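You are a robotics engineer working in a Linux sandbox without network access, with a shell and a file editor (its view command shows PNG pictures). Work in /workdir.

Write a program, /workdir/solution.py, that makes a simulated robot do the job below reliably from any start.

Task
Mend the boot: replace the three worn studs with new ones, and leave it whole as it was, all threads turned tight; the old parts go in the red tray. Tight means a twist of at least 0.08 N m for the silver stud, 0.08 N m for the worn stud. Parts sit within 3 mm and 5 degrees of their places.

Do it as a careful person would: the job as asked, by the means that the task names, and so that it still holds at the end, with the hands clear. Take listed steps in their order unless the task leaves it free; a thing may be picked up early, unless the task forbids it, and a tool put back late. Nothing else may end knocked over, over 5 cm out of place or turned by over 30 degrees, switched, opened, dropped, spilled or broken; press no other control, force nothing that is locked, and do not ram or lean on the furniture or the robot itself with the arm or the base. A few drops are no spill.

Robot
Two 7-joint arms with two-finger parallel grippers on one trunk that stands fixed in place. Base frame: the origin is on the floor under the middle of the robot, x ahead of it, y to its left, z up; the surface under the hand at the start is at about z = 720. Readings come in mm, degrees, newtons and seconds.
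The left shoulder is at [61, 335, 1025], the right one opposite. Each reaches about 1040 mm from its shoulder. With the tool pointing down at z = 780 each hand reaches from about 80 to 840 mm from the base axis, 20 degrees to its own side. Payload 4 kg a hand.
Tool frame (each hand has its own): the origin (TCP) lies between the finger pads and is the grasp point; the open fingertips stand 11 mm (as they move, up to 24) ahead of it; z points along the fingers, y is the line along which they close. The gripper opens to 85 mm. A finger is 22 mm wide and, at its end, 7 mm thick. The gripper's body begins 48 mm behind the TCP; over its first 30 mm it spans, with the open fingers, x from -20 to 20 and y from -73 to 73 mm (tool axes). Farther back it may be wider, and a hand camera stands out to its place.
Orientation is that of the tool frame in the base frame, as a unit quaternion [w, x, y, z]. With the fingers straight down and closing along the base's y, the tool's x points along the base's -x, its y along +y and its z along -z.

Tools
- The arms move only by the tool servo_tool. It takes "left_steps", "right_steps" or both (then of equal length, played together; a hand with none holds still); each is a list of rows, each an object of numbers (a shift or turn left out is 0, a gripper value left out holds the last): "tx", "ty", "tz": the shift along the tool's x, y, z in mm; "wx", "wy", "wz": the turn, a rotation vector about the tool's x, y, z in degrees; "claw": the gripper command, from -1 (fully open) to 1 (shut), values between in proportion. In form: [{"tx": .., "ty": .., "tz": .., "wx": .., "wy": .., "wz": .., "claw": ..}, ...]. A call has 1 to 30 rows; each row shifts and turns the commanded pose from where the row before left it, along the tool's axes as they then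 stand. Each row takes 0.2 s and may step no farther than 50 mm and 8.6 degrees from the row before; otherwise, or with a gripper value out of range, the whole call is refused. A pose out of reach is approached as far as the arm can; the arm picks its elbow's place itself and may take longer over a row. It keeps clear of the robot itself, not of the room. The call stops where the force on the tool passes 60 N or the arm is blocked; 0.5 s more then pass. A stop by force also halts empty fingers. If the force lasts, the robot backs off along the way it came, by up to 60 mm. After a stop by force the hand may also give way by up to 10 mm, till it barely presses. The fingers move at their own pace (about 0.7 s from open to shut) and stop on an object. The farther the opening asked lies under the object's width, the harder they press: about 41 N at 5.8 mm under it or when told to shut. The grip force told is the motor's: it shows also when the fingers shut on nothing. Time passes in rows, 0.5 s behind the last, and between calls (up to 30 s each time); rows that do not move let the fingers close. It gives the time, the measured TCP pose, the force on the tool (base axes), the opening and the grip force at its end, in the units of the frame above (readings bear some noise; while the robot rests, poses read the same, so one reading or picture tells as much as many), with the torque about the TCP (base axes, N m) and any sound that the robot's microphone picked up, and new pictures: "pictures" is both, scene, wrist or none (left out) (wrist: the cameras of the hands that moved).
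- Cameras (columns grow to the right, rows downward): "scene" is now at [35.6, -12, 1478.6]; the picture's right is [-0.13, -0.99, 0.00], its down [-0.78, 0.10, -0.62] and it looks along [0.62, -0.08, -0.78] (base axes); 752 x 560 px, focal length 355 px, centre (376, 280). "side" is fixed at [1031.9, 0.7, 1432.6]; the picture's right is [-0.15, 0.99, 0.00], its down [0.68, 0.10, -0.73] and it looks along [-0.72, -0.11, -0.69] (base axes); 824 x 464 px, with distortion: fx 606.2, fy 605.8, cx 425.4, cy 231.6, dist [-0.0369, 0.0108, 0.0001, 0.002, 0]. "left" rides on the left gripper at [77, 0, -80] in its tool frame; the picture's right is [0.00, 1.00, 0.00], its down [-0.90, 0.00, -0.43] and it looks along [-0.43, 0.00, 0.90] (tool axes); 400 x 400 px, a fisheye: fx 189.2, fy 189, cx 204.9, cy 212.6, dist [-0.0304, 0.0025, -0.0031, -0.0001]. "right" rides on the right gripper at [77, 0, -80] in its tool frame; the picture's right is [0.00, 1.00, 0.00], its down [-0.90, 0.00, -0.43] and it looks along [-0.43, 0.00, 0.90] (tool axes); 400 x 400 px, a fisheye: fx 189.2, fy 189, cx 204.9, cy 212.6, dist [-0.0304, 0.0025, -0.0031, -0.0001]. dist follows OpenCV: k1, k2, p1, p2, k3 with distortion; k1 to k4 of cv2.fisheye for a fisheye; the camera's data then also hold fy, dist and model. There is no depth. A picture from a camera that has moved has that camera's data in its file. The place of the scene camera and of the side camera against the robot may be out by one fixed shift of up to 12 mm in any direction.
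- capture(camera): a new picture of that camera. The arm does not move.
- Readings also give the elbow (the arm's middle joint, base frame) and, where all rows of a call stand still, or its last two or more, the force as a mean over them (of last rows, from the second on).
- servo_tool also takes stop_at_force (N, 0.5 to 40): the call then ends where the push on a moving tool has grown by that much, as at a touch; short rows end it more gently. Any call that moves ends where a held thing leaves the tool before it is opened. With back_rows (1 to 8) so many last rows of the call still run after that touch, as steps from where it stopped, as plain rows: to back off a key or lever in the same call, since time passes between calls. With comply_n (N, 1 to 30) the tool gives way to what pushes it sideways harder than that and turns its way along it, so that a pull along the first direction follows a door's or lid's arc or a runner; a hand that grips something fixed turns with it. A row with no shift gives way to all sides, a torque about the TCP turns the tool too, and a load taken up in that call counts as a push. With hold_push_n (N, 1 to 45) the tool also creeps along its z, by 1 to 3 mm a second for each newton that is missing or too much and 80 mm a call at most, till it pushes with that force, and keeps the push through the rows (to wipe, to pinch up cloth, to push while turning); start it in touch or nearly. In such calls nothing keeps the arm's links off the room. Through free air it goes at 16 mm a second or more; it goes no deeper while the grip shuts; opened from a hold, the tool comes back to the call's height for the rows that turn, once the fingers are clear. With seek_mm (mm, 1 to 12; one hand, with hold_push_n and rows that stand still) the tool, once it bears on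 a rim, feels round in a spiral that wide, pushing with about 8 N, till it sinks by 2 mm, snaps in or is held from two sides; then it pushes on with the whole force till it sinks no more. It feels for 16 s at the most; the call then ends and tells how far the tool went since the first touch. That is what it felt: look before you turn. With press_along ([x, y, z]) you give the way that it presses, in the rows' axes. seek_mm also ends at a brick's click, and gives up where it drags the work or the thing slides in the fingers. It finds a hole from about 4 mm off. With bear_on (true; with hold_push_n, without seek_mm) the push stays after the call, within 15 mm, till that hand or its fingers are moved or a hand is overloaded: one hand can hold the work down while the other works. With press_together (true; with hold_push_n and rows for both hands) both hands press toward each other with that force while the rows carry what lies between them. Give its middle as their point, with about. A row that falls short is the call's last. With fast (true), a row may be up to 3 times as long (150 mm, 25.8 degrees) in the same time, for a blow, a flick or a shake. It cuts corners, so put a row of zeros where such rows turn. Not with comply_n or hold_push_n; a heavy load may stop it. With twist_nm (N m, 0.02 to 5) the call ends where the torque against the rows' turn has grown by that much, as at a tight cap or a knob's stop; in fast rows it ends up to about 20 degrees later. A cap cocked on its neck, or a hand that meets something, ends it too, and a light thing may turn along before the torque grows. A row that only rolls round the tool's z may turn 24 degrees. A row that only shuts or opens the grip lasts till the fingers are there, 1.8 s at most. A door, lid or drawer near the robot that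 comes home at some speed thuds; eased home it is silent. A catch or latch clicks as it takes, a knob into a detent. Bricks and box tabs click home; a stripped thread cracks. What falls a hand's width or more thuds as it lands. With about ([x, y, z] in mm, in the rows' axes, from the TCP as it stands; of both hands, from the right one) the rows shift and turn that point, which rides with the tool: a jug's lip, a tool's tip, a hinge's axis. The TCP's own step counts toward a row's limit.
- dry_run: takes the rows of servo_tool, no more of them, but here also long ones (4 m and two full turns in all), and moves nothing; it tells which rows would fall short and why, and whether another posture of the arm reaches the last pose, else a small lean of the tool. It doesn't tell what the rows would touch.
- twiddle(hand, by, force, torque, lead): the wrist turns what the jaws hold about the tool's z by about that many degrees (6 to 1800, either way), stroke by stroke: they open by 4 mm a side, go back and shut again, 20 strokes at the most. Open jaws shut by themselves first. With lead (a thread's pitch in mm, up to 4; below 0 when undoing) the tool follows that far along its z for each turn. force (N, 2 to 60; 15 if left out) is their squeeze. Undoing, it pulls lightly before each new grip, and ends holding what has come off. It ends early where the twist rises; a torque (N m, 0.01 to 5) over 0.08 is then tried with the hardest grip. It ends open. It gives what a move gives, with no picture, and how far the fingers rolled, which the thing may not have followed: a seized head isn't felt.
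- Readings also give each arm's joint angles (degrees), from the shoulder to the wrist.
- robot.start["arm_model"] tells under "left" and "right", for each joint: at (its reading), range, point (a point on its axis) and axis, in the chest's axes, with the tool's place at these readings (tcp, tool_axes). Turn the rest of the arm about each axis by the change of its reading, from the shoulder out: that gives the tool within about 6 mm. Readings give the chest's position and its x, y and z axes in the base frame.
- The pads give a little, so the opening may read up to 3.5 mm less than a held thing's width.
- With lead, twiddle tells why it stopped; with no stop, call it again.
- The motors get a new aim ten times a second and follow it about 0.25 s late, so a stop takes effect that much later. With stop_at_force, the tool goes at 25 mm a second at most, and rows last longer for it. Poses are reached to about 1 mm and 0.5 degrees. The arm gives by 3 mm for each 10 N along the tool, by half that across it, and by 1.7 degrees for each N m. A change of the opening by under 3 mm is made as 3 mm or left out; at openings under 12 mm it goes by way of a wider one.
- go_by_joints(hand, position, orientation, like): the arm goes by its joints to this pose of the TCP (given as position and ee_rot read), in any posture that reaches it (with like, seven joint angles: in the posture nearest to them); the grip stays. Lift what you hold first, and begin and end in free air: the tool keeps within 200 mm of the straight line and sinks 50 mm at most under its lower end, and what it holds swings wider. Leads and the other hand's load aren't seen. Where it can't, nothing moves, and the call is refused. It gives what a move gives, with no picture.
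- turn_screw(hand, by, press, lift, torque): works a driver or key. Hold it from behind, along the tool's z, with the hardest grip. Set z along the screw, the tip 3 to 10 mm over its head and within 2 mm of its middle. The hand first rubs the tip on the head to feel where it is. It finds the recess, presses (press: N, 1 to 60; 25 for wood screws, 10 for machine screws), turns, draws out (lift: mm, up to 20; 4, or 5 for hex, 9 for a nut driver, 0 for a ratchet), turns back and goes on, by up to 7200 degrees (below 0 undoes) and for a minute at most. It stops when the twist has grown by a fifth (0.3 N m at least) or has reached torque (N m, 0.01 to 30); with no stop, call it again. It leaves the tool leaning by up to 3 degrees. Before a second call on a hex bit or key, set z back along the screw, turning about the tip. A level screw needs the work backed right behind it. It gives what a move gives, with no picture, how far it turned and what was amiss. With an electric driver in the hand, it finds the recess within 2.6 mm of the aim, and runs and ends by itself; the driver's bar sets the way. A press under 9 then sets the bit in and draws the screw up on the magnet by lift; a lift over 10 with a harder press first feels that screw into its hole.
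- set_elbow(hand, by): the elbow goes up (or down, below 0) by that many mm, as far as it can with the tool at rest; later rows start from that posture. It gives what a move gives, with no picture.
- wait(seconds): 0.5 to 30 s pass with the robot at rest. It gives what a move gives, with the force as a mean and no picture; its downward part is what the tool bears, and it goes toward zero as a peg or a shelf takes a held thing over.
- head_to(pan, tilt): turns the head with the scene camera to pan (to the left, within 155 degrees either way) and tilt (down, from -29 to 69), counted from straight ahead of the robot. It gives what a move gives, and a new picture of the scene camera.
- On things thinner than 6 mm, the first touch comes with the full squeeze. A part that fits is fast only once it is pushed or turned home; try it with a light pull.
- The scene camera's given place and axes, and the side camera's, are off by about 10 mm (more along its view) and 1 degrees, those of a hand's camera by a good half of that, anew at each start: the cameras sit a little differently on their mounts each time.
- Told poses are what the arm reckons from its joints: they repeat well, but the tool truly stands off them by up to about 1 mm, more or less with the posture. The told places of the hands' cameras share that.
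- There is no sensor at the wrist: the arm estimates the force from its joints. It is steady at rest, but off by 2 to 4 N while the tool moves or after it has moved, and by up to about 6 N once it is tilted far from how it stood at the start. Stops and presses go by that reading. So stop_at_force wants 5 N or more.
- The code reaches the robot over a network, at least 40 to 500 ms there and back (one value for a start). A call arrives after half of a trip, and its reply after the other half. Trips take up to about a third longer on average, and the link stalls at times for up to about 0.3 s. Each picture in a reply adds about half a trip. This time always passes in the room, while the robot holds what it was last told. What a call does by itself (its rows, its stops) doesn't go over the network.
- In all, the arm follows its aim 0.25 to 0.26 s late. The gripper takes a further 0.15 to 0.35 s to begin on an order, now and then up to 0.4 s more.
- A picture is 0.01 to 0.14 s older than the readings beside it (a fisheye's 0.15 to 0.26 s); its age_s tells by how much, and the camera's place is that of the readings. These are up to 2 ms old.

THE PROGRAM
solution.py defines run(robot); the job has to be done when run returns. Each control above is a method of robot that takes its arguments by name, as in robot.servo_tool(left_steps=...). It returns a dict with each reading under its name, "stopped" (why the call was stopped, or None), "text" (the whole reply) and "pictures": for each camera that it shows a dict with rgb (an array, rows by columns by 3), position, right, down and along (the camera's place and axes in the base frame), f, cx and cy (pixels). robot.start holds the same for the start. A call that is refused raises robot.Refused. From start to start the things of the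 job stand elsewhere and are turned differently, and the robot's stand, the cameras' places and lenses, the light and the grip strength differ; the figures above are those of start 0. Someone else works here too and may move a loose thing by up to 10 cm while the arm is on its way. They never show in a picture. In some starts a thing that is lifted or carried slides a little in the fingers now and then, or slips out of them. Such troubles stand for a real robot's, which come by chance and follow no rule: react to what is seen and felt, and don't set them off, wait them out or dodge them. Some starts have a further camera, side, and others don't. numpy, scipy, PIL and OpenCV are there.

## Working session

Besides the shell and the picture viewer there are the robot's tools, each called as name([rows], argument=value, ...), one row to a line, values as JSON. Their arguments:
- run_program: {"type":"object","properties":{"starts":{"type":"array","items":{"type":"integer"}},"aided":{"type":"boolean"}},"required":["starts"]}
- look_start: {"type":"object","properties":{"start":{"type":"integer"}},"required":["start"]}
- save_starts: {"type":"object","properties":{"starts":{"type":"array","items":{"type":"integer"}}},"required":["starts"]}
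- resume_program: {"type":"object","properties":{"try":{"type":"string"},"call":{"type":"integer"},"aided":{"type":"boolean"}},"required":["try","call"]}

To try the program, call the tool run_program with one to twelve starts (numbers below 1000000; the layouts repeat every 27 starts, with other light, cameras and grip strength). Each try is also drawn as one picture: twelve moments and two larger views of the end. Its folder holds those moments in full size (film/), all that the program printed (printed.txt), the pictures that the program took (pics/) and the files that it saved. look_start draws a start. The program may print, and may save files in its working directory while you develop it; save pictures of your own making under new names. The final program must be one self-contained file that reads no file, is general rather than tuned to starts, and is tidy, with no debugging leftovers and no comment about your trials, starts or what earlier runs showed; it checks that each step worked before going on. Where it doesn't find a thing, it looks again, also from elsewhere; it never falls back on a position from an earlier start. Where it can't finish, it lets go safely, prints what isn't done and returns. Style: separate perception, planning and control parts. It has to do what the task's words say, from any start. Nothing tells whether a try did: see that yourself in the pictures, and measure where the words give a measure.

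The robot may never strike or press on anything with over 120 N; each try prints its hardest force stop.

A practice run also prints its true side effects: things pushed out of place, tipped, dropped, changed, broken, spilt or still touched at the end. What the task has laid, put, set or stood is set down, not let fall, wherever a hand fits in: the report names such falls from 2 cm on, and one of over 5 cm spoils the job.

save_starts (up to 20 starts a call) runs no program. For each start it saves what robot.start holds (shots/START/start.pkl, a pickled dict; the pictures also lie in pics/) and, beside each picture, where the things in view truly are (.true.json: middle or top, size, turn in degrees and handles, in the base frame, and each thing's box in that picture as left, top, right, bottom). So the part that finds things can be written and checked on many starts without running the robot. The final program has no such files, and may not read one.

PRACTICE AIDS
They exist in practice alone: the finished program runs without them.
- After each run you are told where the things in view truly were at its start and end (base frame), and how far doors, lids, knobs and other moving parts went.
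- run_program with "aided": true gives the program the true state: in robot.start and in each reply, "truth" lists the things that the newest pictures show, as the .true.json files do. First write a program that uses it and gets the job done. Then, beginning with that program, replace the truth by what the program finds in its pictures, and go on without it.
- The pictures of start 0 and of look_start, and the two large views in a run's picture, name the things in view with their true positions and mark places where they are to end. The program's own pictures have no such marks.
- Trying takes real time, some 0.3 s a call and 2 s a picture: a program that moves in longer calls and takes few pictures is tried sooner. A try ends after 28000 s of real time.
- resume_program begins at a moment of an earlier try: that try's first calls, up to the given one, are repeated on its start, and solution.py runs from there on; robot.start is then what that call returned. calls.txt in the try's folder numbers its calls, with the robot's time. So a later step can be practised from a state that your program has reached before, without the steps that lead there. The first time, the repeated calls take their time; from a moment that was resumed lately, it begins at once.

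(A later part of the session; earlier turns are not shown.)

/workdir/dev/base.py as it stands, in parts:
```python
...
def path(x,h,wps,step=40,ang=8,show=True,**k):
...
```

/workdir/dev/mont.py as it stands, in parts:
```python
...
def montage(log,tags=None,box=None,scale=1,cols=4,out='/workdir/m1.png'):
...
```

```bash
cd /workdir; cat solution.py | head -150; cat summ.py; python summ.py | cut -c1-260
```

```text
import numpy as np, pickle, math
from scipy.spatial.transform import Rotation as Rot
def q2R(q): return Rot.from_quat([q[1],q[2],q[3],q[0]]).as_matrix()
def R2q(R):
    q=Rot.from_matrix(R).as_quat(); return [float(q[3]),float(q[0]),float(q[1]),float(q[2])]
def rv(v): return Rot.from_rotvec(np.radians(v)).as_matrix()
DOWN=np.diag([-1.,1,-1])
def down(yaw=0,lean=0): return rv([0,0,yaw])@DOWN@rv([0,lean,0])
class X:
    def __init__(s,robot):
        s.r=robot; s.last=robot.start; s.log=[]
    def pose(s,h): return np.array(s.last[h+'_position']),q2R(s.last[h+'_ee_rot'])
    def call(s,name,show=None,**k):
        o=getattr(s.r,name)(**k)
        if 'left_position' in o or 'right_position' in o: s.last={**s.last,**o}
        if show=='all': print(name,{a:b for a,b in k.items() if 'steps' not in a},'->',o['text'])
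        elif show:
            h=show
            print(name,'t',o.get('time_s'),o.get(h+'_position'),'F',o.get(h+'_ft_force'),'M',o.get(h+'_moment'),'gap',o.get(h+'_finger_gap'),o.get(h+'_grip_force'),'J',o.get(h+'_joint angles'),'stop',o['stopped'],{a:b for a,b in o.items() if not a.startswith(('left','right','chest','head','time_s','text','pictures','truth','stopped','arm_model'))})
        return o
    def rows(s,h,p,R,step=45,ang=8):
        p0,R0=s.pose(h); p=np.array(p,float)
        w=Rot.from_matrix(R0.T@R).as_rotvec(degrees=True)
        n=max(1,math.ceil(np.linalg.norm(p-p0)/step),math.ceil(np.linalg.norm(w)/ang))
        out=[]
        for i in range(n):
            t=(R0@rv(w*i/n)).T@(p-p0)/n
            out.append(dict(tx=float(t[0]),ty=float(t[1]),tz=float(t[2]),wx=float(w[0]/n),wy=float(w[1]/n),wz=float(w[2]/n)))
        return out
    def go(s,h,p,R,claw=None,step=45,show=True,**k):
        rows=s.rows(h,p,R,step)
        if claw is not None: rows[0]['claw']=claw
        for i in range(0,len(rows),30):
            o=s.call('servo_tool',show=h if show is True else show,**{h+'_steps':rows[i:i+30]},**k)
        return o
    def grip(s,h,claw,**k): return s.call('servo_tool',show=h,**{h+'_steps':[{'claw':claw}]},**k)
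    def snap(s,h,tag):
        o=s.r.capture(camera=h)
        s.log.append(dict(tag=tag,cam=h,pic=o['pictures'][h],truth=o.get('truth'),state={k:v for k,v in s.last.items() if k not in('pictures','truth','text')}))
        return o
    def save(s): pickle.dump(s.log,open('log.pkl','wb'))
def claw(gap): return 1-2*gap/85
def near(o,name,p):
    L=[t for t in o['truth'] if t['name']==name]
    if not L: return None
    t=min(L,key=lambda t:np.linalg.norm(np.array(t['centre'])-p)); return t['centre'],t['yaw'],t['tilt']
def path(x,h,wps,step=40,ang=8,show=True,**k):
    # wps: list of (point, yaw, lean); the first is where the tool is
    poses=[]
    for (p0,y0,l0),(p1,y1,l1) in zip(wps,wps[1:]):
        p0=np.array(p0,float);p1=np.array(p1,float)
        n=max(1,math.ceil(np.linalg.norm(p1-p0)/step),math.ceil(math.hypot(y1-y0,l1-l0)/ang))
        poses+=[(p0+(p1-p0)*i/n,down(y0+(y1-y0)*i/n,l0+(l1-l0)*i/n)) for i in range(1,n+1)]
    for i in range(0,len(poses),30):
        p,R=x.pose(h); rows=[]
        for q,Q in poses[i:i+30]:
            t=R.T@(q-p);w=Rot.from_matrix(R.T@Q).as_rotvec(degrees=True)
            m=math.ceil(np.linalg.norm(w)/8.5) or 1
            rows.append(dict(tx=float(t[0]),ty=float(t[1]),tz=float(t[2]),wx=float(w[0]),wy=float(w[1]),wz=float(w[2])));p,R=q,Q
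        o=x.call('servo_tool',show=h if show else None,**{h+'_steps':rows},**k)
    return o
class Hand:
    def __init__(s,x,h,yaw=0,lean=0): s.x,s.h,s.yaw,s.lean=x,h,yaw,lean
    def to(s,p,yaw=None,lean=None,**k):
        yaw=s.yaw if yaw is None else yaw; lean=s.lean if lean is None else lean
        o=path(s.x,s.h,[(s.x.pose(s.h)[0],s.yaw,s.lean),(p,yaw,lean)],ang=7,**k); s.yaw,s.lean=yaw,lean
        return o
    def by(s,d,**k): return s.to(s.x.pose(s.h)[0]+d,**k)
def sync(H):
    p,R=H.x.pose(H.h); y=np.degrees(np.arctan2(-R[0,1],R[1,1])); j=H.x.last[H.h+'_joint angles'][6]
    H.yaw=y+360*round((j-140-y)/360); H.lean=0
def run(robot):
    x=X(robot); h='right'; Z=np.array([0,0,1.])
    o=x.call('wait',seconds=0.5); print(o['right_elbow'])
    H=Hand(x,h,-90,-29)
    S='silver stud'; K=np.array([540,-165,741.])
    def tr(tag,p=K,S=S): return near(x.snap(h,tag),S,p+Z*5)
    def sv(tag,rows,**k):
        t=x.last['time_s'];o=x.call('servo_tool',right_steps=rows,**k)
        print(tag,round(o['time_s']-t,1),o['right_position'],'F',o['right_ft_force'],'gap',o['right_finger_gap'],(o['stopped'] or '')[:160],[(a,b) for a,b in o.items() if not a.startswith(('left','right','chest','head','time_s','text','pictures','truth','stopped'))],tr('a'))
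    R=down(-90,-29); d=R.T@-Z
    def row(v): t=R.T@np.array(v,float); return dict(tx=t[0],ty=t[1],tz=t[2])
    try:
        P=np.array([539.6,-150.8,774.8])
        for off in ([0,0],[1,0],[-1,0],[0,1],[0,-1],[2,0],[0,2],[0,-2],[-2,0]):
            print('=== offset',off)
            H.to(P+[*off,0],show=False); H.to(P+[*off,0],show=False)
            sv('touch',[row([0,0,-1])]*10,stop_at_force=6)
            if abs(sum(off))==2: sv('seek',[{}]*3,hold_push_n=6,seek_mm=4,press_along=list(d))
            sv('up',[row([0,0,3])]*3)
    finally: x.save()
import pickle, json, glob, sys
for n in range(27):
    s=pickle.load(open(f'shots/{n}/start.pkl','rb'))
    th={}
    for f in glob.glob(f'shots/{n}/pics/*.true.json'):
        for t in json.load(open(f))['things']:
            th[(t['name'],tuple(t.get('centre',t.get('top'))))]=t
    print('==',n,'side' in s['pictures'],s['left_position'],s['right_position'],s['head pan, tilt'])
    o=[]
    for k in sorted(th):
        t=th[k]
        if k[0]=='stud tray': continue
        nm={'blue football boot':'BOOT','silver stud':'s','worn stud':'w','red tray':'TRAY','stud changing board':'BOARD'}.get(k[0],k[0])
        o.append(f"{nm}{tuple(int(v) for v in k[1])}".replace(' ','')+(f"y{t.get('yaw')}t{t.get('tilt')}" if k[1][2]<800 else ''))
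    print('   ',' '.join(o))
== 0 True [445.9, 110.2, 1062.6] [423.6, -177.7, 1082.6] [-7.5, 51.6]
    BOOT(665,-15,790)y-90.0t0 newrubberoutsole(620,320,731)y-180.0t0 TRAY(528,79,740)y-21.0t0 s(482,-22,737)y119.0t91 s(575,-180,737)y28.0t91 s(590,-254,737)y157.0t91 s(634,-50,858) s(686,93,858) s(693,-107,858) BOARD(615,-15,730)y-90.0t0 w(641,-107,856) w(644
== 1 True [415.9, 196.5, 1121.3] [430.2, -162.7, 1145.3] [3.9, 54.8]
    BOOT(665,-15,790)y-90.0t0 TRAY(515,155,740)y-90.0t0 s(518,-25,737)y-15.0t91 s(531,27,737)y-114.0t91 s(634,-50,858) s(686,93,858) s(693,-107,858) s(707,-218,737)y152.0t91 w(641,-107,856) w(644,93,856) w(693,-50,856)
== 2 True [430.3, 162.6, 1148.8] [491.9, -230.7, 1054.9] [9.7, 58.6]
    BOOT(665,-15,790)y-90.0t0 TRAY(516,68,740)y-142.0t0 s(460,-193,738)y-172.0t115 s(492,-273,738)y-172.0t111 s(582,-177,737)y51.0t91 s(634,-50,858) s(686,93,858) s(693,-107,858) BOARD(615,-15,730)y-90.0t0 w(641,-107,856) w(644,93,856) w(693,-50,856)
== 3 True [542.8, -13.6, 1082.2] [435.7, -614.6, 1048.1] [-26.2, 48.8]
    BOOT(585,-435,790)y90.0t0 newrubberoutsole(630,-770,731)y0.0t0 ordersheet(330,-840,720)yNonetNone s(454,-349,728)y174.0t91 s(557,-343,858) s(564,-543,858) s(616,-400,858) s(644,-186,737)y161.0t91 s(706,-372,737)y71.0t91 BOARD(635,-435,730)y90.0t0 w(557,-40
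== 4 True [411.0, 206.6, 1111.5] [478.7, -257.2, 1055.8] [-1.3, 51.4]
    BOOT(665,35,790)y-90.0t0 TRAY(512,72,740)y127.0t0 s(520,-206,737)y83.0t91 s(624,-136,737)y-34.0t91 s(634,0,858) s(686,143,858) s(693,-57,858) s(767,76,737)y-62.0t91 w(641,-57,856) w(644,143,856) w(693,0,856)
== 5 True [489.2, 236.9, 1044.1] [419.5, -188.8, 1076.9] [6.1, 57.3]
    BOOT(665,-15,790)y-90.0t0 lastedblackshoe(515,590,786)y-90.0t1 newrubberoutsole(620,320,731)y-180.0t0 TRAY(515,155,740)y-90.0t0 s(495,-14,738)y58.0t111 s(522,71,737)y155.0t91 s(576,-152,737)y55.0t91 s(634,-50,858) s(686,93,858) s(693,-107,858) BOARD(615,-1
== 6 True [455.4, -69.4, 1096.1] [376.5, -479.5, 1150.3] [-29.9, 48.0]
    BOOT(585,-435,790)y90.0t0 s(447,-367,728)y-137.0t91 s(508,-391,737)y-68.0t91 s(557,-343,858) s(564,-543,858) s(616,-400,858) s(671,-514,737)y-72.0t91 w(557,-400,856) w(606,-543,856) w(609,-343,856)
== 7 True [363.4, 96.7, 1140.1] [382.2, -256.7, 1118.1] [-8.4, 48.6]
    s(485,-248,730)y176.0t35 s(648,-386,728)y178.0t91 s(684,-150,858) s(736,-7,858) s(737,-336,737)y177.0t91 s(743,-207,858) w(691,-207,856) w(694,-7,856) w(743,-150,856)
== 8 True [435.3, 147.6, 1067.9] [419.2, -188.0, 1072.4] [-14.6, 53.6]
    BOOT(665,-15,790)y-90.0t0 newrubberoutsole(620,320,731)y-180.0t0 TRAY(515,155,740)y-90.0t0 s(478,-58,738)y-8.0t111 s(479,-266,738)y-77.0t111 s(634,-50,858) s(686,93,858) s(693,-107,858) s(758,-164,737)y150.0t91 BOARD(615,-15,730)y-90.0t0 w(641,-107,856) w(
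== 9 True [373.6, -40.9, 1052.9] [321.2, -493.5, 1114.7] [-38.8, 44.1]
    BOOT(585,-435,790)y90.0t0 s(475,-571,737)y124.0t91 s(557,-343,858) s(564,-543,858) s(616,-400,858) s(674,-350,737)y49.0t91 s(712,-496,737)y-131.0t91 w(557,-400,856) w(606,-543,856) w(609,-343,856)
== 10 True [430.5, 162.2, 1136.6] [403.9, -219.9, 1099.6] [8.4, 59.4]
    BOOT(665,-15,790)y-90.0t0 TRAY(515,155,740)y-90.0t0 s(532,-55,737)y61.0t91 s(576,-245,737)y-31.0t91 s(634,-50,858) s(686,93,858) s(693,-107,858) s(757,11,737)y81.0t91 w(641,-107,856) w(644,93,856) w(693,-50,856)
== 11 True [431.9, 157.2, 1102.7] [426.1, -174.0, 1088.8] [2.1, 50.6]
    BOOT(665,-15,790)y-90.0t0 TRAY(515,155,740)y-90.0t0 s(487,12,737)y-2.0t91 s(570,-286,729)y171.0t111 s(576,-123,737)y11.0t91 s(634,-50,858) s(686,93,858) s(693,-107,858) BOARD(615,-15,730)y-90.0t0 w(641,-107,856) w(644,93,856) w(693,-50,856)
== 12 True [412.6, 202.3, 1079.8] [472.0, -270.0, 1060.2] [6.6, 53.1]
    BOOT(665,-15,790)y-90.0t0 newrubberoutsole(620,320,731)y-180.0t0 TRAY(515,155,740)y-90.0t0 s(452,-111,737)y-72.0t91 s(549,37,737)y156.0t91 s(634,-50,858) s(686,93,858) s(693,-107,858) s(745,-187,737)y-156.0t91 BOARD(615,-15,730)y-90.0t0 w(641,-107,856) w(6
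== 13 True [437.7, 141.2, 1058.9] [411.2, -206.1, 1149.3] [-6.2, 49.8]
    BOOT(665,-15,790)y-90.0t0 newrubberoutsole(620,320,731)y-180.0t0 TRAY(515,155,740)y-90.0t0 s(537,-57,737)y-18.0t91 s(560,1,737)y48.0t91 s(576,-196,737)y72.0t91 s(634,-50,858) s(686,93,858) s(693,-107,858) BOARD(615,-15,730)y-90.0t0 w(641,-107,856) w(644,93
== 14 True [428.8, 163.8, 1104.1] [489.6, -234.8, 1064.4] [-17.9, 57.1]
    BOOT(665,-15,790)y-90.0t0 TRAY(515,155,740)y-90.0t0 s(509,-293,729)y-18.0t111 s(510,64,737)y57.0t91 s(563,-80,738)y46.0t111 s(634,-50,858) s(686,93,858) s(693,-107,858) BOARD(615,-15,730)y-90.0t0 w(641,-107,856) w(644,93,856) w(693,-50,856)
== 15 True [458.0, 39.8, 1150.4] [359.4, -287.0, 1148.6] [-12.6, 44.2]
    s(629,-235,737)y140.0t91 s(677,-440,737)y-54.0t91 s(696,-272,858) s(697,-354,858) s(720,-423,737)y171.0t91 s(834,-207,858) w(660,-317,856) w(737,-313,856) w(804,-178,856)
== 16 True [440.1, 133.3, 1090.8] [406.4, -215.6, 1138.4] [-16.5, 53.1]
    BOOT(665,-15,790)y-90.0t0 TRAY(515,155,740)y-90.0t0 s(459,-209,737)y-152.0t91 s(533,-273,737)y110.0t91 s(628,-187,737)y26.0t91 s(634,-50,858) s(686,93,858) s(693,-107,858) BOARD(615,-15,730)y-90.0t0 w(641,-107,856) w(644,93,856) w(693,-50,856)
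== 17 True [414.1, 200.0, 1134.3] [401.8, -224.7, 1107.9] [-2.1, 50.9]
    TRAY(517,73,740)y-90.0t0 s(459,-165,738)y58.0t111 s(590,115,737)y162.0t91 s(594,-189,737)y-110.0t91 s(634,-50,858) s(686,93,858) s(693,-107,858) w(641,-107,856) w(644,93,856) w(693,-50,856)
== 18 True [459.6, -10.8, 1150.6] [454.2, -599.6, 1066.1] [-28.2, 48.4]
    BOOT(585,-435,790)y90.0t0 newrubberoutsole(630,-770,731)y0.0t0 ordersheet(330,-840,720)yNonetNone TRAY(725,-544,740)y172.0t0 s(496,-325,737)y-51.0t91 s(557,-343,858) s(564,-543,858) s(616,-400,858) s(672,-321,737)y-132.0t91 s(704,-444,737)y143.0t91 BOARD(6
== 19 True [359.7, 110.9, 1144.2] [458.1, -291.0, 1050.2] [-1.2, 50.9]
    BOOT(665,-115,790)y-90.0t0 TRAY(515,55,740)y-90.0t0 s(527,-105,737)y131.0t91 s(564,-182,738)y94.0t102 s(634,-150,858) s(686,-7,858) s(693,-207,858) s(757,-107,737)y32.0t91 BOARD(615,-115,730)y-90.0t0 w(641,-207,856) w(644,-7,856) w(693,-150,856)
== 20 True [436.8, 142.1, 1093.9] [422.1, -183.0, 1081.7] [-7.0, 53.1]
    BOOT(665,-15,790)y-90.0t0 TRAY(504,14,740)y-123.0t0 s(581,-156,737)y37.0t91 s(583,-103,737)y63.0t91 s(634,-50,858) s(686,93,858) s(693,-107,858) s(813,-140,728)y-1.0t91 BOARD(615,-15,730)y-90.0t0 w(641,-107,856) w(644,93,856) w(693,-50,856)
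== 21 True [448.8, 100.3, 1096.5] [481.0, -253.8, 1059.2] [-19.2, 47.2]
    BOOT(665,-115,790)y-90.0t0 newrubberoutsole(620,220,731)y-180.0t0 TRAY(515,55,740)y-90.0t0 s(580,-150,737)y-150.0t91 s(585,-357,737)y-159.0t91 s(634,-150,858) s(686,-7,858) s(693,-207,858) s(706,69,737)y-37.0t91 BOARD(615,-115,730)y-90.0t0 w(641,-207,856) 
== 22 True [459.9, 3.5, 1150.6] [445.5, -397.6, 1081.5] [-16.9, 50.3]
    BOOT(665,-215,790)y-90.0t0 TRAY(512,-174,740)y122.0t0 s(594,-29,737)y113.0t91 s(634,-250,858) s(686,-107,858) s(693,-307,858) s(712,-397,737)y-126.0t91 s(754,-344,737)y-157.0t91 BOARD(615,-215,730)y-90.0t0 w(641,-307,856) w(644,-107,856) w(693,-250,856)
== 23 True [430.3, 162.3, 1077.1] [467.7, -276.6, 1059.7] [-8.0, 51.0]
    BOOT(665,-15,790)y-90.0t0 newrubberoutsole(620,320,731)y-180.0t0 TRAY(517,46,740)y-177.0t0 s(455,-204,737)y123.0t91 s(513,-65,737)y14.0t91 s(634,-50,858) s(686,93,858) s(693,-107,858) s(743,-159,737)y-28.0t91 BOARD(615,-15,730)y-90.0t0 w(641,-107,856) w(64
== 24 True [540.2, -55.3, 1077.0] [464.4, -484.9, 1066.4] [-26.5, 48.1]
    BOOT(585,-435,790)y90.0t0 TRAY(724,-543,740)y-157.0t0 s(492,-330,737)y-41.0t91 s(557,-343,858) s(564,-543,858) s(616,-400,858) s(679,-281,737)y-90.0t91 s(759,-442,737)y75.0t91 BOARD(635,-435,730)y90.0t0 w(557,-400,856) w(606,-543,856) w(609,-343,856)
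== 25 True [429.4, 164.5, 1110.6] [420.1, -187.0, 1141.8] [6.9, 51.9]
    BOOT(665,35,790)y-90.0t0 TRAY(515,205,740)y-90.0t0 s(507,-214,738)y44.0t111 s(568,53,737)y171.0t91 s(598,-190,737)y47.0t91 s(634,0,858) s(686,143,858) s(693,-57,858) BOARD(615,35,730)y-90.0t0 w(641,-57,856) w(644,143,856) w(693,0,856)
== 26 True [488.2, 239.5, 1066.2] [504.2, -202.5, 1053.0] [7.3, 50.5]
    BOOT(665,35,790)y-90.0t0 newrubberoutsole(620,370,731)y-180.0t0 TRAY(515,205,740)y-90.0t0 s(506,67,737)y32.0t91 s(562,108,737)y-39.0t91 s(575,-164,737)y106.0t91 s(634,0,858) s(686,143,858) s(693,-57,858) BOARD(615,35,730)y-90.0t0 w(641,-57,856) w(644,143,8
```

View /workdir/start0/pics/000_scene.png

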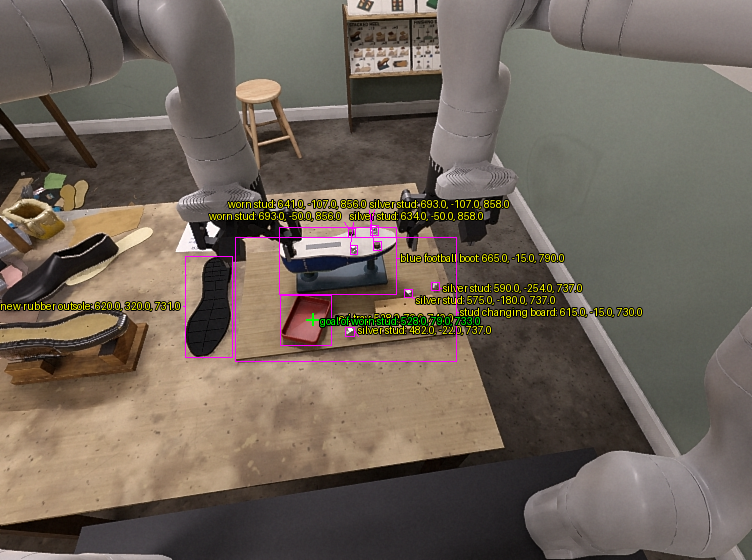

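View /workdir/start0/pics/000_side.png

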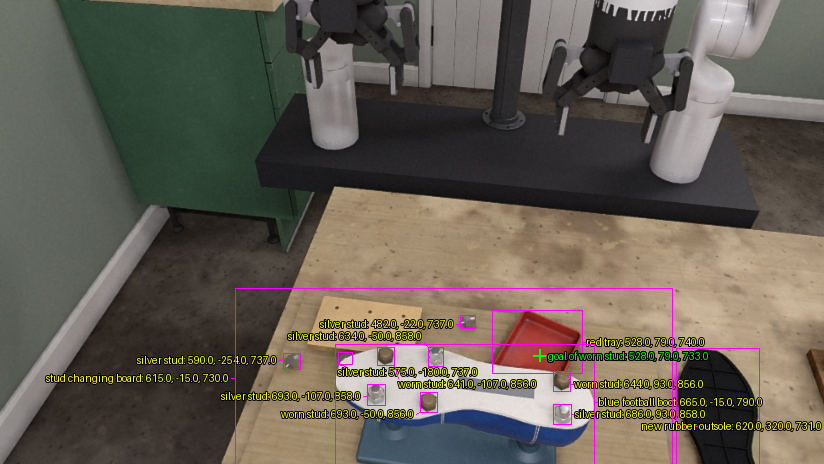

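```bash
cd /workdir; ls runs/*/ | head -80; cat dev/mont.py; python - <<'E'
import pickle
s=pickle.load(open('shots/0/start.pkl','rb'))
for k,v in s.items():
    if k not in('pictures','text'): print(k,':',str(v)[:1500])
for k,v in s['pictures'].items(): print(k,{a:(b if a!='rgb' else b.shape) for a,b in v.items()})
E
cat shots/0/pics/000_scene.true.json | head -c 1500
```

```text
runs/003_start0/:
calls.txt
film
film.png
log.pkl
pics
printed.txt
solution.py

runs/004_start0/:
calls.txt
film
film.png
log.pkl
pics
printed.txt
solution.py

runs/005_start0/:
calls.txt
film
film.png
log.pkl
pics
printed.txt
solution.py

runs/006_start0/:
calls.txt
film
film.png
log.pkl
pics
printed.txt
solution.py

runs/007_start0/:
calls.txt
film
film.png
log.pkl
pics
printed.txt
solution.py

runs/008_start0/:
calls.txt
film
film.png
log.pkl
pics
printed.txt
solution.py

runs/009_start0/:
calls.txt
film
film.png
log.pkl
pics
printed.txt
solution.py

runs/010_start0/:
calls.txt
film
film.png
log.pkl
pics
printed.txt
solution.py

runs/011_start0/:
calls.txt
film
film.png
log.pkl
pics
printed.txt
solution.py
import pickle,sys
from PIL import Image, ImageDraw
def montage(log,tags=None,box=None,scale=1,cols=4,out='/workdir/m1.png'):
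    L=[e for e in log if tags is None or e['tag'] in tags]
    ims=[]
    for e in L:
        m=Image.fromarray(e['pic']['rgb'])
        if box: m=m.crop(box)
        m=m.resize((int(m.width*scale),int(m.height*scale)),Image.BICUBIC)
        ImageDraw.Draw(m).text((3,3),e['tag'],fill=(255,0,255)); ims.append(m)
    w,h=ims[0].size
    W=Image.new('RGB',(w*cols,h*((len(ims)+cols-1)//cols)))
    for i,m in enumerate(ims): W.paste(m,((i%cols)*w,(i//cols)*h))
    W.save(out)
stopped : None
time_s : 0.0
left_position : [445.9, 110.2, 1062.6]
left_ee_rot : [-0.002, -0.003, 1.0, 0.0]
left_ft_force : [0.0, 0.0, 0.0]
left_moment : [0.0, 0.0, 0.0]
left_finger_gap : 85.1
left_grip_force : 0.0
left_joint angles : [11.4, 21.0, -26.8, 80.0, 9.3, 81.4, 141.6]
left_elbow : [206.0, 307.0, 1418.8]
right_position : [423.6, -177.7, 1082.6]
right_ee_rot : [-0.001, -0.001, 1.0, 0.0]
right_ft_force : [0.0, 0.0, 0.0]
right_moment : [0.0, 0.0, 0.0]
right_finger_gap : 85.1
right_grip_force : 0.1
right_joint angles : [-15.6, 18.0, -52.5, 85.6, 14.3, 83.5, 143.0]
right_elbow : [178.8, -371.0, 1425.9]
chest position : [0.1, 0.1, 1024.9]
chest axes : [[1.0, 0.0004, 0.0], [-0.0004, 1.0, 0.0], [0.0, 0.0, 1.0]]
head pan, tilt : [-7.5, 51.6]
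arm_model : {'left': {'at': [11.36, 20.98, -26.84, 79.96, 9.33, 81.43, 141.6], 'range': [[-175.0, 175.0], [-126.0, 126.0], [-175.0, 175.0], [2.0, 145.0], [-175.0, 175.0], [-117.0, 117.0], [-175.0, 175.0]], 'point': [[60.0, 330.0, -128.4], [61.1, 335.3, 0.0], [136.2, 326.7, 196.4], [206.2, 306.8, 393.9], [364.6, 174.7, 363.3], [446.9, 109.9, 347.2], [446.3, 109.9, 179.8]], 'axis': [[0.0, 0.0, -1.0], [0.197, 0.9804, 0.0], [0.351, -0.0705, 0.9337], [0.5891, 0.7917, -0.1617], [0.7779, -0.6098, -0.1518], [0.6167, 0.7872, -0.0015], [-0.0032, 0.0006, -1.0]], 'slides': [False, False, False, False, False, False, False], 'tcp': [445.8, 110.0, 37.7], 'tool_axes': [[-1.0, -0.0057, 0.0032], [-0.0057, 1.0, 0.0006], [-0.0032, 0.0006, -1.0]]}, 'right': {'at': [-15.65, 18.03, -52.46, 85.58, 14.27, 83.52, 142.99], 'range': [[-175.0, 175.0], [-126.0, 126.0], [-175.0, 175.0], [2.0, 145.0], [-175.0, 175.0], [-117.0, 117.0], [-175.0, 175.0]], 'point': [[60.0, -330.0, -128.4], [58.6, -335.2, 0.0], [119.5, -358.9, 200.0], [178.7, -371.4, 401.7], [340.3, -241.5, 379.3], [424.1, -177.9, 367.2], [423.7, -177.9, 199.7]], 'axis': [[0.0, 0.0, 1.0], [0.2697, 0.9629, 0.0], [-0.2981, 0.0835, -0.9509], [-0.5618, 0.79, 0.2455], [-0.7924, -0.5991, 0.1147], [-0.603, 0.7977, 0.0005], [0.0018, 0.0007, 1.0]], 'slides': [False, False, False, False, False, False, False], 'tcp': [423.4, -178.0, 57.7], 'tool_axes': [[-1.0, -0.0013, 0.0018], [-0.0013, 1.0, -0.0007], [-0.0018, -0.0007, -1.0]]}}
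scene {'position': array([  35.6,  -12. , 1478.6]), 'right': array([-0.1293, -0.9916,  0.    ]), 'down': array([-0.7766,  0.1013, -0.6218]), 'along': array([ 0.6165, -0.0804, -0.7832]), 'f': 354.8, 'cx': 376.0, 'cy': 280.0, 'age_s': 0.033, 'rgb': (560, 752, 3)}
right {'position': array([ 346. , -177.5, 1162.6]), 'right': array([-3.e-03,  1.e+00,  9.e-04]), 'down': array([0.9027, 0.0023, 0.4304]), 'along': array([ 0.4304,  0.0021, -0.9027]), 'f': 189.2, 'cx': 204.9, 'cy': 212.6, 'fy': 189.0, 'dist': array([-0.0304,  0.0025, -0.0031, -0.0001]), 'model': 'fisheye', 'age_s': 0.168, 'rgb': (400, 400, 3)}
left {'position': array([ 369.7,  109.4, 1142.7]), 'right': array([-0.0073,  1.    ,  0.0021]), 'down': array([0.903 , 0.0057, 0.4295]), 'along': array([ 0.4294,  0.005 , -0.903 ]), 'f': 189.2, 'cx': 204.9, 'cy': 212.6, 'fy': 189.0, 'dist': array([-0.0304,  0.0025, -0.0031, -0.0001]), 'model': 'fisheye', 'age_s': 0.229, 'rgb': (400, 400, 3)}
side {'position': array([1.0319e+03, 7.0000e-01, 1.4326e+03]), 'right': array([-0.1505,  0.9886,  0.    ]), 'down': array([ 0.6795,  0.1034, -0.7264]), 'along': array([-0.7181, -0.1093, -0.6873]), 'f': 606.2, 'cx': 425.4, 'cy': 231.6, 'fy': 605.8, 'dist': array([-0.0369,  0.0108,  0.0001,  0.002 ,  0.    ]), 'model': 'radial', 'age_s': 0.044, 'rgb': (464, 824, 3)}
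{"time_s": 0.0, "things": [{"name": "silver stud", "centre": [590.0, -254.0, 737.0], "size": [17.0, 20.0, 22.0], "yaw": 157.0, "tilt": 91, "foot_top_z": [729.0, 746.0], "box": [431, 282, 439, 290]}, {"name": "silver stud", "centre": [686.0, 93.0, 858.0], "size": [17.0, 20.0, 22.0], "yaw": -90.0, "tilt": 0, "foot_top_z": [847.0, 869.0]}, {"name": "silver stud", "centre": [634.0, -50.0, 858.0], "size": [17.0, 20.0, 22.0], "yaw": -90.0, "tilt": 0, "foot_top_z": [847.0, 869.0], "box": [350, 245, 357, 254]}, {"name": "silver stud", "centre": [575.0, -180.0, 737.0], "size": [17.0, 20.0, 22.0], "yaw": 28.0, "tilt": 91, "foot_top_z": [729.0, 746.0], "box": [404, 289, 412, 297]}, {"name": "silver stud", "centre": [482.0, -22.0, 737.0], "size": [17.0, 20.0, 22.0], "yaw": 119.0, "tilt": 91, "foot_top_z": [729.0, 746.0], "box": [345, 327, 354, 336]}, {"name": "silver stud", "centre": [693.0, -107.0, 858.0], "size": [17.0, 20.0, 22.0], "yaw": -90.0, "tilt": 0, "foot_top_z": [847.0, 869.0], "box": [370, 225, 378, 235]}, {"name": "worn stud", "centre": [644.0, 93.0, 856.0], "size": [17.0, 20.0, 18.0], "yaw": -90.0, "tilt": 0, "foot_top_z": [847.0, 865.0]}, {"name": "worn stud", "centre": [693.0, -50.0, 856.0], "size": [17.0, 20.0, 18.0], "yaw": -90.0, "tilt": 0, "foot_top_z": [847.0, 865.0], "box": [348, 228, 355, 237]}, {"name": "worn stud", "centre": [641.0, -107.0, 856.0], "size": [17.0, 20.0, 18.0], "yaw": -90.0, "tilt": 0, "foot_top_z": [847.0, 865.0], "box": [373, 241, 381, 250]}, {"n
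```

```bash
cd /workdir; python - <<'E'
import pickle,sys
sys.path.insert(0,'dev')
from mont import *
for r in ['003','004','005','006','008']:
    L=pickle.load(open(f'runs/{r}_start0/log.pkl','rb'))
    print(r,[e['tag'] for e in L])
L=pickle.load(open(f'runs/003_start0/log.pkl','rb'))
montage(L[:12],cols=4)
E
```

```text
003 ['a', 'a60', 'a-60', 'a-120', 'b', 'c', 'd', 'tw0', 'tw1', 'tw2', 'tw3', 'tw4', 'e']
004 ['g0', 'g1', 'g2', 'g3', 's0', 's1', 's2', 's3', 's4', 's5', 's6']
005 ['g0', 'g1', 'c0', 'c1', 'c2', 'c3', 'c4', 'c5', 'c6', 'p0', 'p1', 'p2', 'p3', 'p4', 'p5']
006 ['l0', 'l1', 'l2', 'l3', 'l4', 'l5', 'l6', 'l7', 'l8', 'l9', 'l10', 'l11', 'l12']
008 ['u5', 't0', 't1', 'i0', 'i1', 'i2', 'j1', 'j2', 'j3', 'j4', 'j5', 'end']
```

View /workdir/m1.png

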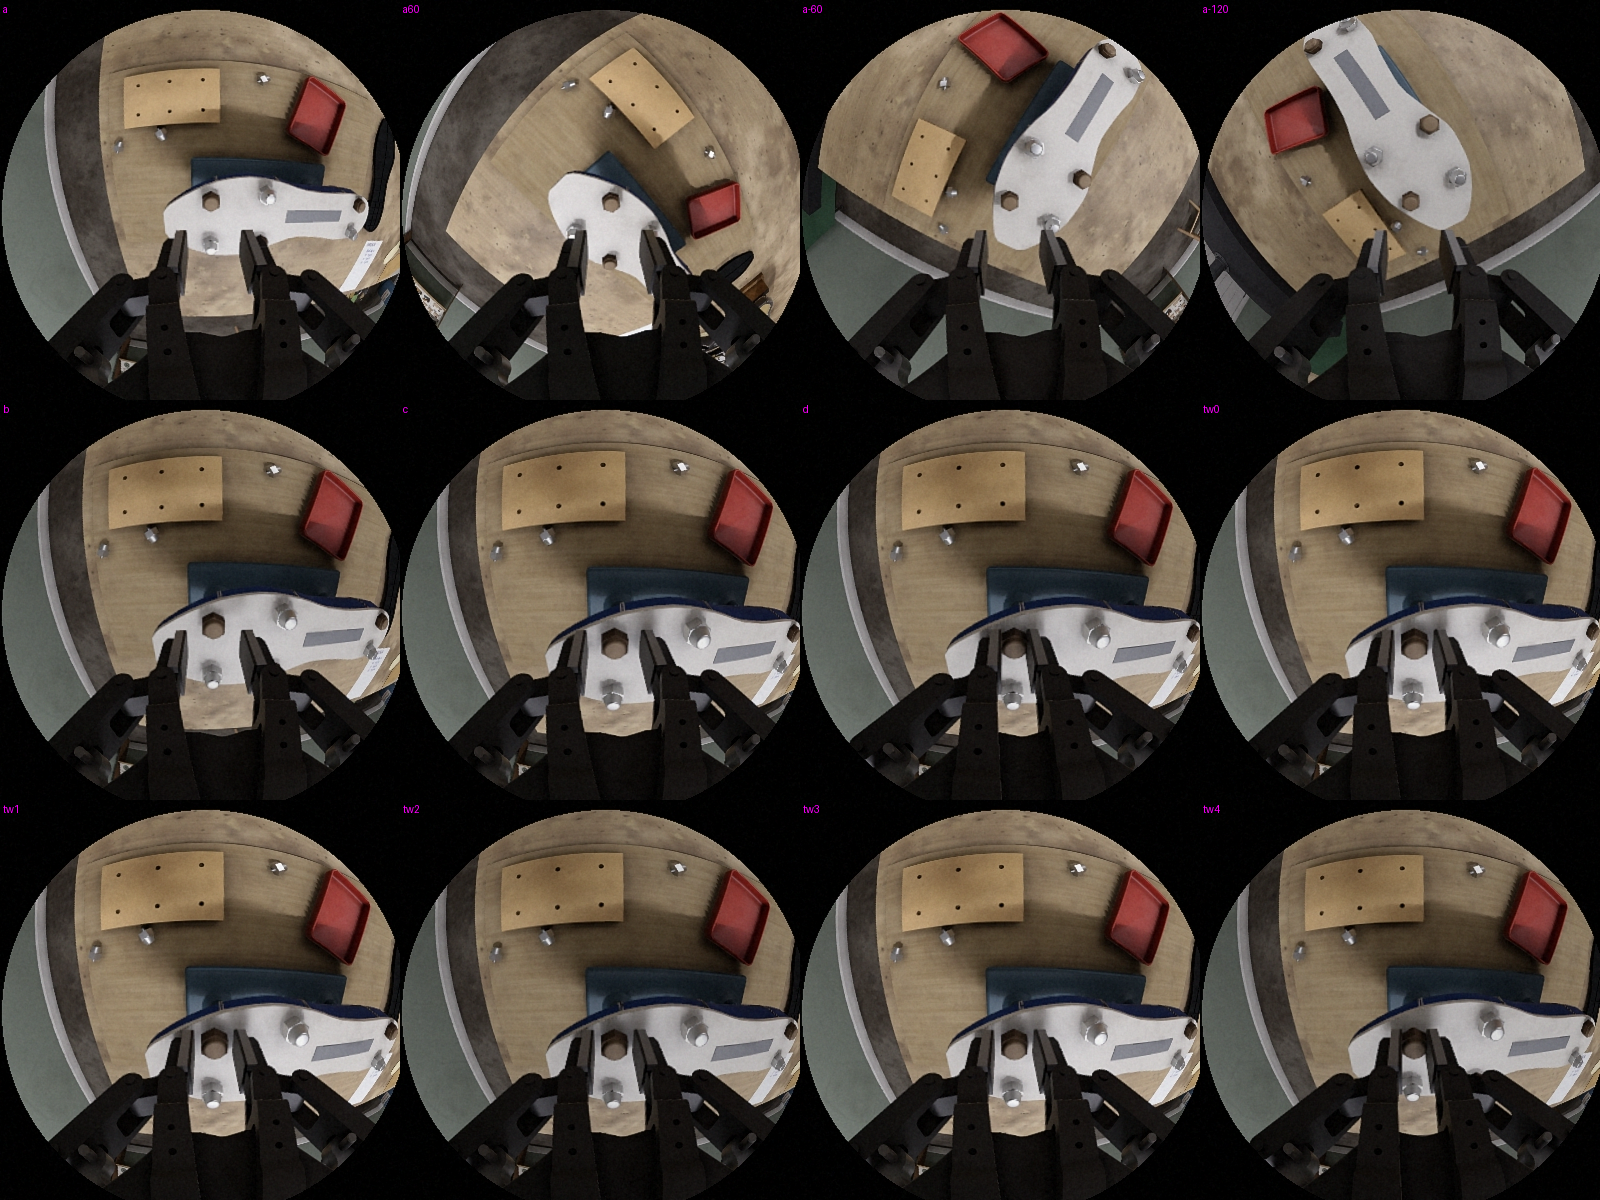

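```bash
cd /workdir; grep -h -i "dry_run" -A3 runs/*/printed.txt | cut -c1-700 | head -30; grep -h "stop" runs/008_start0/printed.txt | cut -c1-420 | sed -n '1,6p'; grep -ho "stop [A-Za-z].*" runs/*/printed.txt | cut -c1-260 | sort | uniq -c | sort -rn | head -20; tail -30 runs/008_start0/printed.txt | cut -c1-300
```

```text
wait t 282.5 [641.6, -107.0, 889.2] F [-1.3, -1.4, 0.6] M [0.15, -0.07, -0.21] gap 16.8 40.6 J [5.7, 56.1, -40.0, 56.0, 33.3, 77.9, 161.2] stop None {}
servo_tool t 283.5 [641.4, -106.1, 914.0] F [0.0, -0.1, 0.3] M [0.05, 0.07, 0.02] gap 16.8 40.8 J [5.8, 54.8, -40.6, 53.8, 32.3, 80.8, 162.3] stop None {}
servo_tool t 285.2 [559.8, -61.7, 920.3] F [-0.1, -0.5, 1.3] M [0.24, 0.11, -0.13] gap 16.8 40.7 J [8.1, 47.1, -41.9, 69.8, 30.8, 73.7, 151.4] stop None {}
servo_tool t 289.9 [528.0, 79.1, 800.4] F [-1.6, -0.6, 1.8] M [0.02, -0.09, 0.05] gap 16.8 41.2 J [37.5, 56.3, -8.1, 62.6, 7.7, 62.0, 23.1] stop None {}
servo_tool t 292.5 [528.3, 79.7, 765.5] F [0.4, -1.1, 3.4] M [0.12, 0.28, -0.03] gap 16.8 41.0 J [37.2, 58.9, -8.2, 64.2, 8.0, 57.5, 23.6] stop stopped in row 4 (right hand): the force on the tool changed by as much as was asked; the commanded pose now lies on the row's line, as far along as the tool got {}
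servo_tool t 294.2 [528.3, 79.7, 765.4] F [0.4, -1.0, 2.8] M [0.11, 0.26, -0.03] gap 30.4 0.1 J [37.2, 58.9, -8.2, 64.2, 8.0, 57.5, 23.6] stop None {}
    106 stop None {}
      4 stop None {'fingers rolled': 360.0, 'strokes': 3}
      2 stop stopped in row 10 (right hand): the force on the tool changed by as much as was asked; the commanded pose now lies on the row's line, as far along as the tool got {}
      1 stop the twist at the wrist rose to the torque asked for {'fingers rolled': 181.0, 'strokes': 3}
      1 stop stopped in row 8 (right hand): the force on the tool changed by as much as was asked; the commanded pose now lies on the row's line, as far along as the tool got {}
      1 stop stopped in row 4 (right hand): the force on the tool changed by as much as was asked; the commanded pose now lies on the row's line, as far along as the tool got {}
      1 stop it has come off its thread and is still held {'fingers rolled': -360.0, 'strokes': 3}
      1 stop None {'fingers rolled': -710.0, 'strokes': 5}
      1 stop None {'fingers rolled': -691.0, 'strokes': 6}
in hand [-0.03624869 -0.15841871 25.40203908]
servo_tool t 305.0 [539.6, -164.1, 921.3] F [1.1, -1.0, 1.1] M [0.13, 0.24, -0.18] gap 16.8 40.6 J [13.1, 33.6, -9.7, 84.5, 6.3, 62.5, 35.9] stop None {}
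servo_tool t 306.6 [641.1, -106.5, 901.7] F [-1.3, -0.3, 1.7] M [0.07, -0.05, 0.03] gap 16.8 41.0 J [17.3, 49.9, -8.7, 56.5, 7.0, 73.9, 35.3] stop None {}
    i0 ([642.0, -106.0, 883.0], 90.0, 1)
servo_tool t 308.1 [640.5, -106.8, 886.0] F [0.9, -0.7, 1.9] M [0.02, 0.25, 0.11] gap 16.8 40.7 J [17.2, 50.6, -8.6, 58.0, 7.1, 71.7, 35.1] stop None {}
servo_tool t 309.0 [641.6, -107.4, 886.4] F [0.1, -1.5, 2.0] M [0.21, 0.13, 0.0] gap 16.8 40.7 J [17.1, 51.1, -8.7, 56.9, 6.9, 72.8, 35.4] stop None {}
    i1 ([642.0, -107.0, 867.0], 90.0, 2)
servo_tool t 312.2 [641.0, -106.5, 881.8] F [-1.5, 0.3, 3.2] M [0.21, -0.14, 0.1] gap 16.8 40.8 J [17.3, 50.8, -8.5, 58.4, 7.0, 71.1, 34.7] stop stopped in row 10 (right hand): the force on the tool changed by as much as was asked; the commanded pose now lies on the row's line, as far along as the t
wait t 313.4 [641.0, -106.5, 881.8] F [-0.5, 1.8, 2.7] M [0.2, -0.15, 0.09] gap 16.8 40.4 J [17.2, 50.8, -8.6, 58.5, 7.0, 71.0, 34.7] stop None {}
    i2 ([641.0, -107.0, 863.0], 89.0, 0)
twiddle t 336.9 [640.9, -106.4, 881.3] F [-1.3, 0.6, 3.2] M [-0.12, -0.06, -0.11] gap 25.7 0.2 J [33.7, 52.4, 29.9, 58.9, -23.9, 74.2, -127.6] stop None {'fingers rolled': 360.0, 'strokes': 3}
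    j1 ([641.0, -107.0, 862.0], 90.0, 0)
twiddle t 369.9 [640.5, -106.9, 881.0] F [-0.2, -1.3, 3.0] M [0.18, 0.08, -0.04] gap 25.7 0.2 J [33.3, 52.3, 28.5, 58.7, -22.4, 74.1, -128.3] stop None {'fingers rolled': 360.0, 'strokes': 3}
    j2 ([641.0, -107.0, 861.0], 90.0, 0)
twiddle t 402.5 [640.7, -105.9, 880.3] F [-0.3, -1.6, 2.0] M [0.29, 0.05, -0.05] gap 25.7 0.0 J [33.2, 52.2, 27.8, 58.8, -21.6, 73.8, -128.9] stop None {'fingers rolled': 360.0, 'strokes': 3}
    j3 ([641.0, -107.0, 860.0], 90.0, 0)
twiddle t 436.1 [640.6, -106.4, 879.8] F [-1.5, -0.5, 2.4] M [0.06, -0.09, -0.09] gap 25.7 0.0 J [32.7, 52.3, 27.2, 58.6, -21.5, 73.9, -129.1] stop None {'fingers rolled': 360.0, 'strokes': 3}
    j4 ([641.0, -107.0, 859.0], 90.0, 0)
twiddle t 464.8 [640.7, -106.5, 879.1] F [-0.5, -1.1, 2.3] M [0.09, -0.04, -0.04] gap 25.7 0.1 J [30.6, 52.0, 22.1, 57.8, -17.1, 73.7, -109.5] stop the twist at the wrist rose to the torque asked for {'fingers rolled': 181.0, 'strokes': 3}
    j5 ([641.0, -107.0, 858.0], -126.0, 0)
6, 52.0, 22.1, 57.8, -17.1, 73.7, -109.5]
right_elbow: [350.1, -165.1, 1282.1]
chest position: [0.1, 0.1, 1024.9]
chest axes: [[1.0, 0.0, 0.0], [0.0, 1.0, 0.0], [0.0, 0.0, 1.0]]
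head pan, tilt: [-7.5, 51.6]
fingers rolled: 181.0
strokes: 3
stopped: the twist at the wrist rose to the torque asked for
servo_tool t 466.9 [640.3, -105.9, 918.1] F [-0.3, -1.9, 2.3] M [0.19, -0.06, -0.04] gap 25.7 0.1 J [30.2, 49.5, 22.2, 55.4, -17.0, 77.8, -109.6] stop None {}
    end ([641.0, -107.0, 858.0], -126.0, 0)
```

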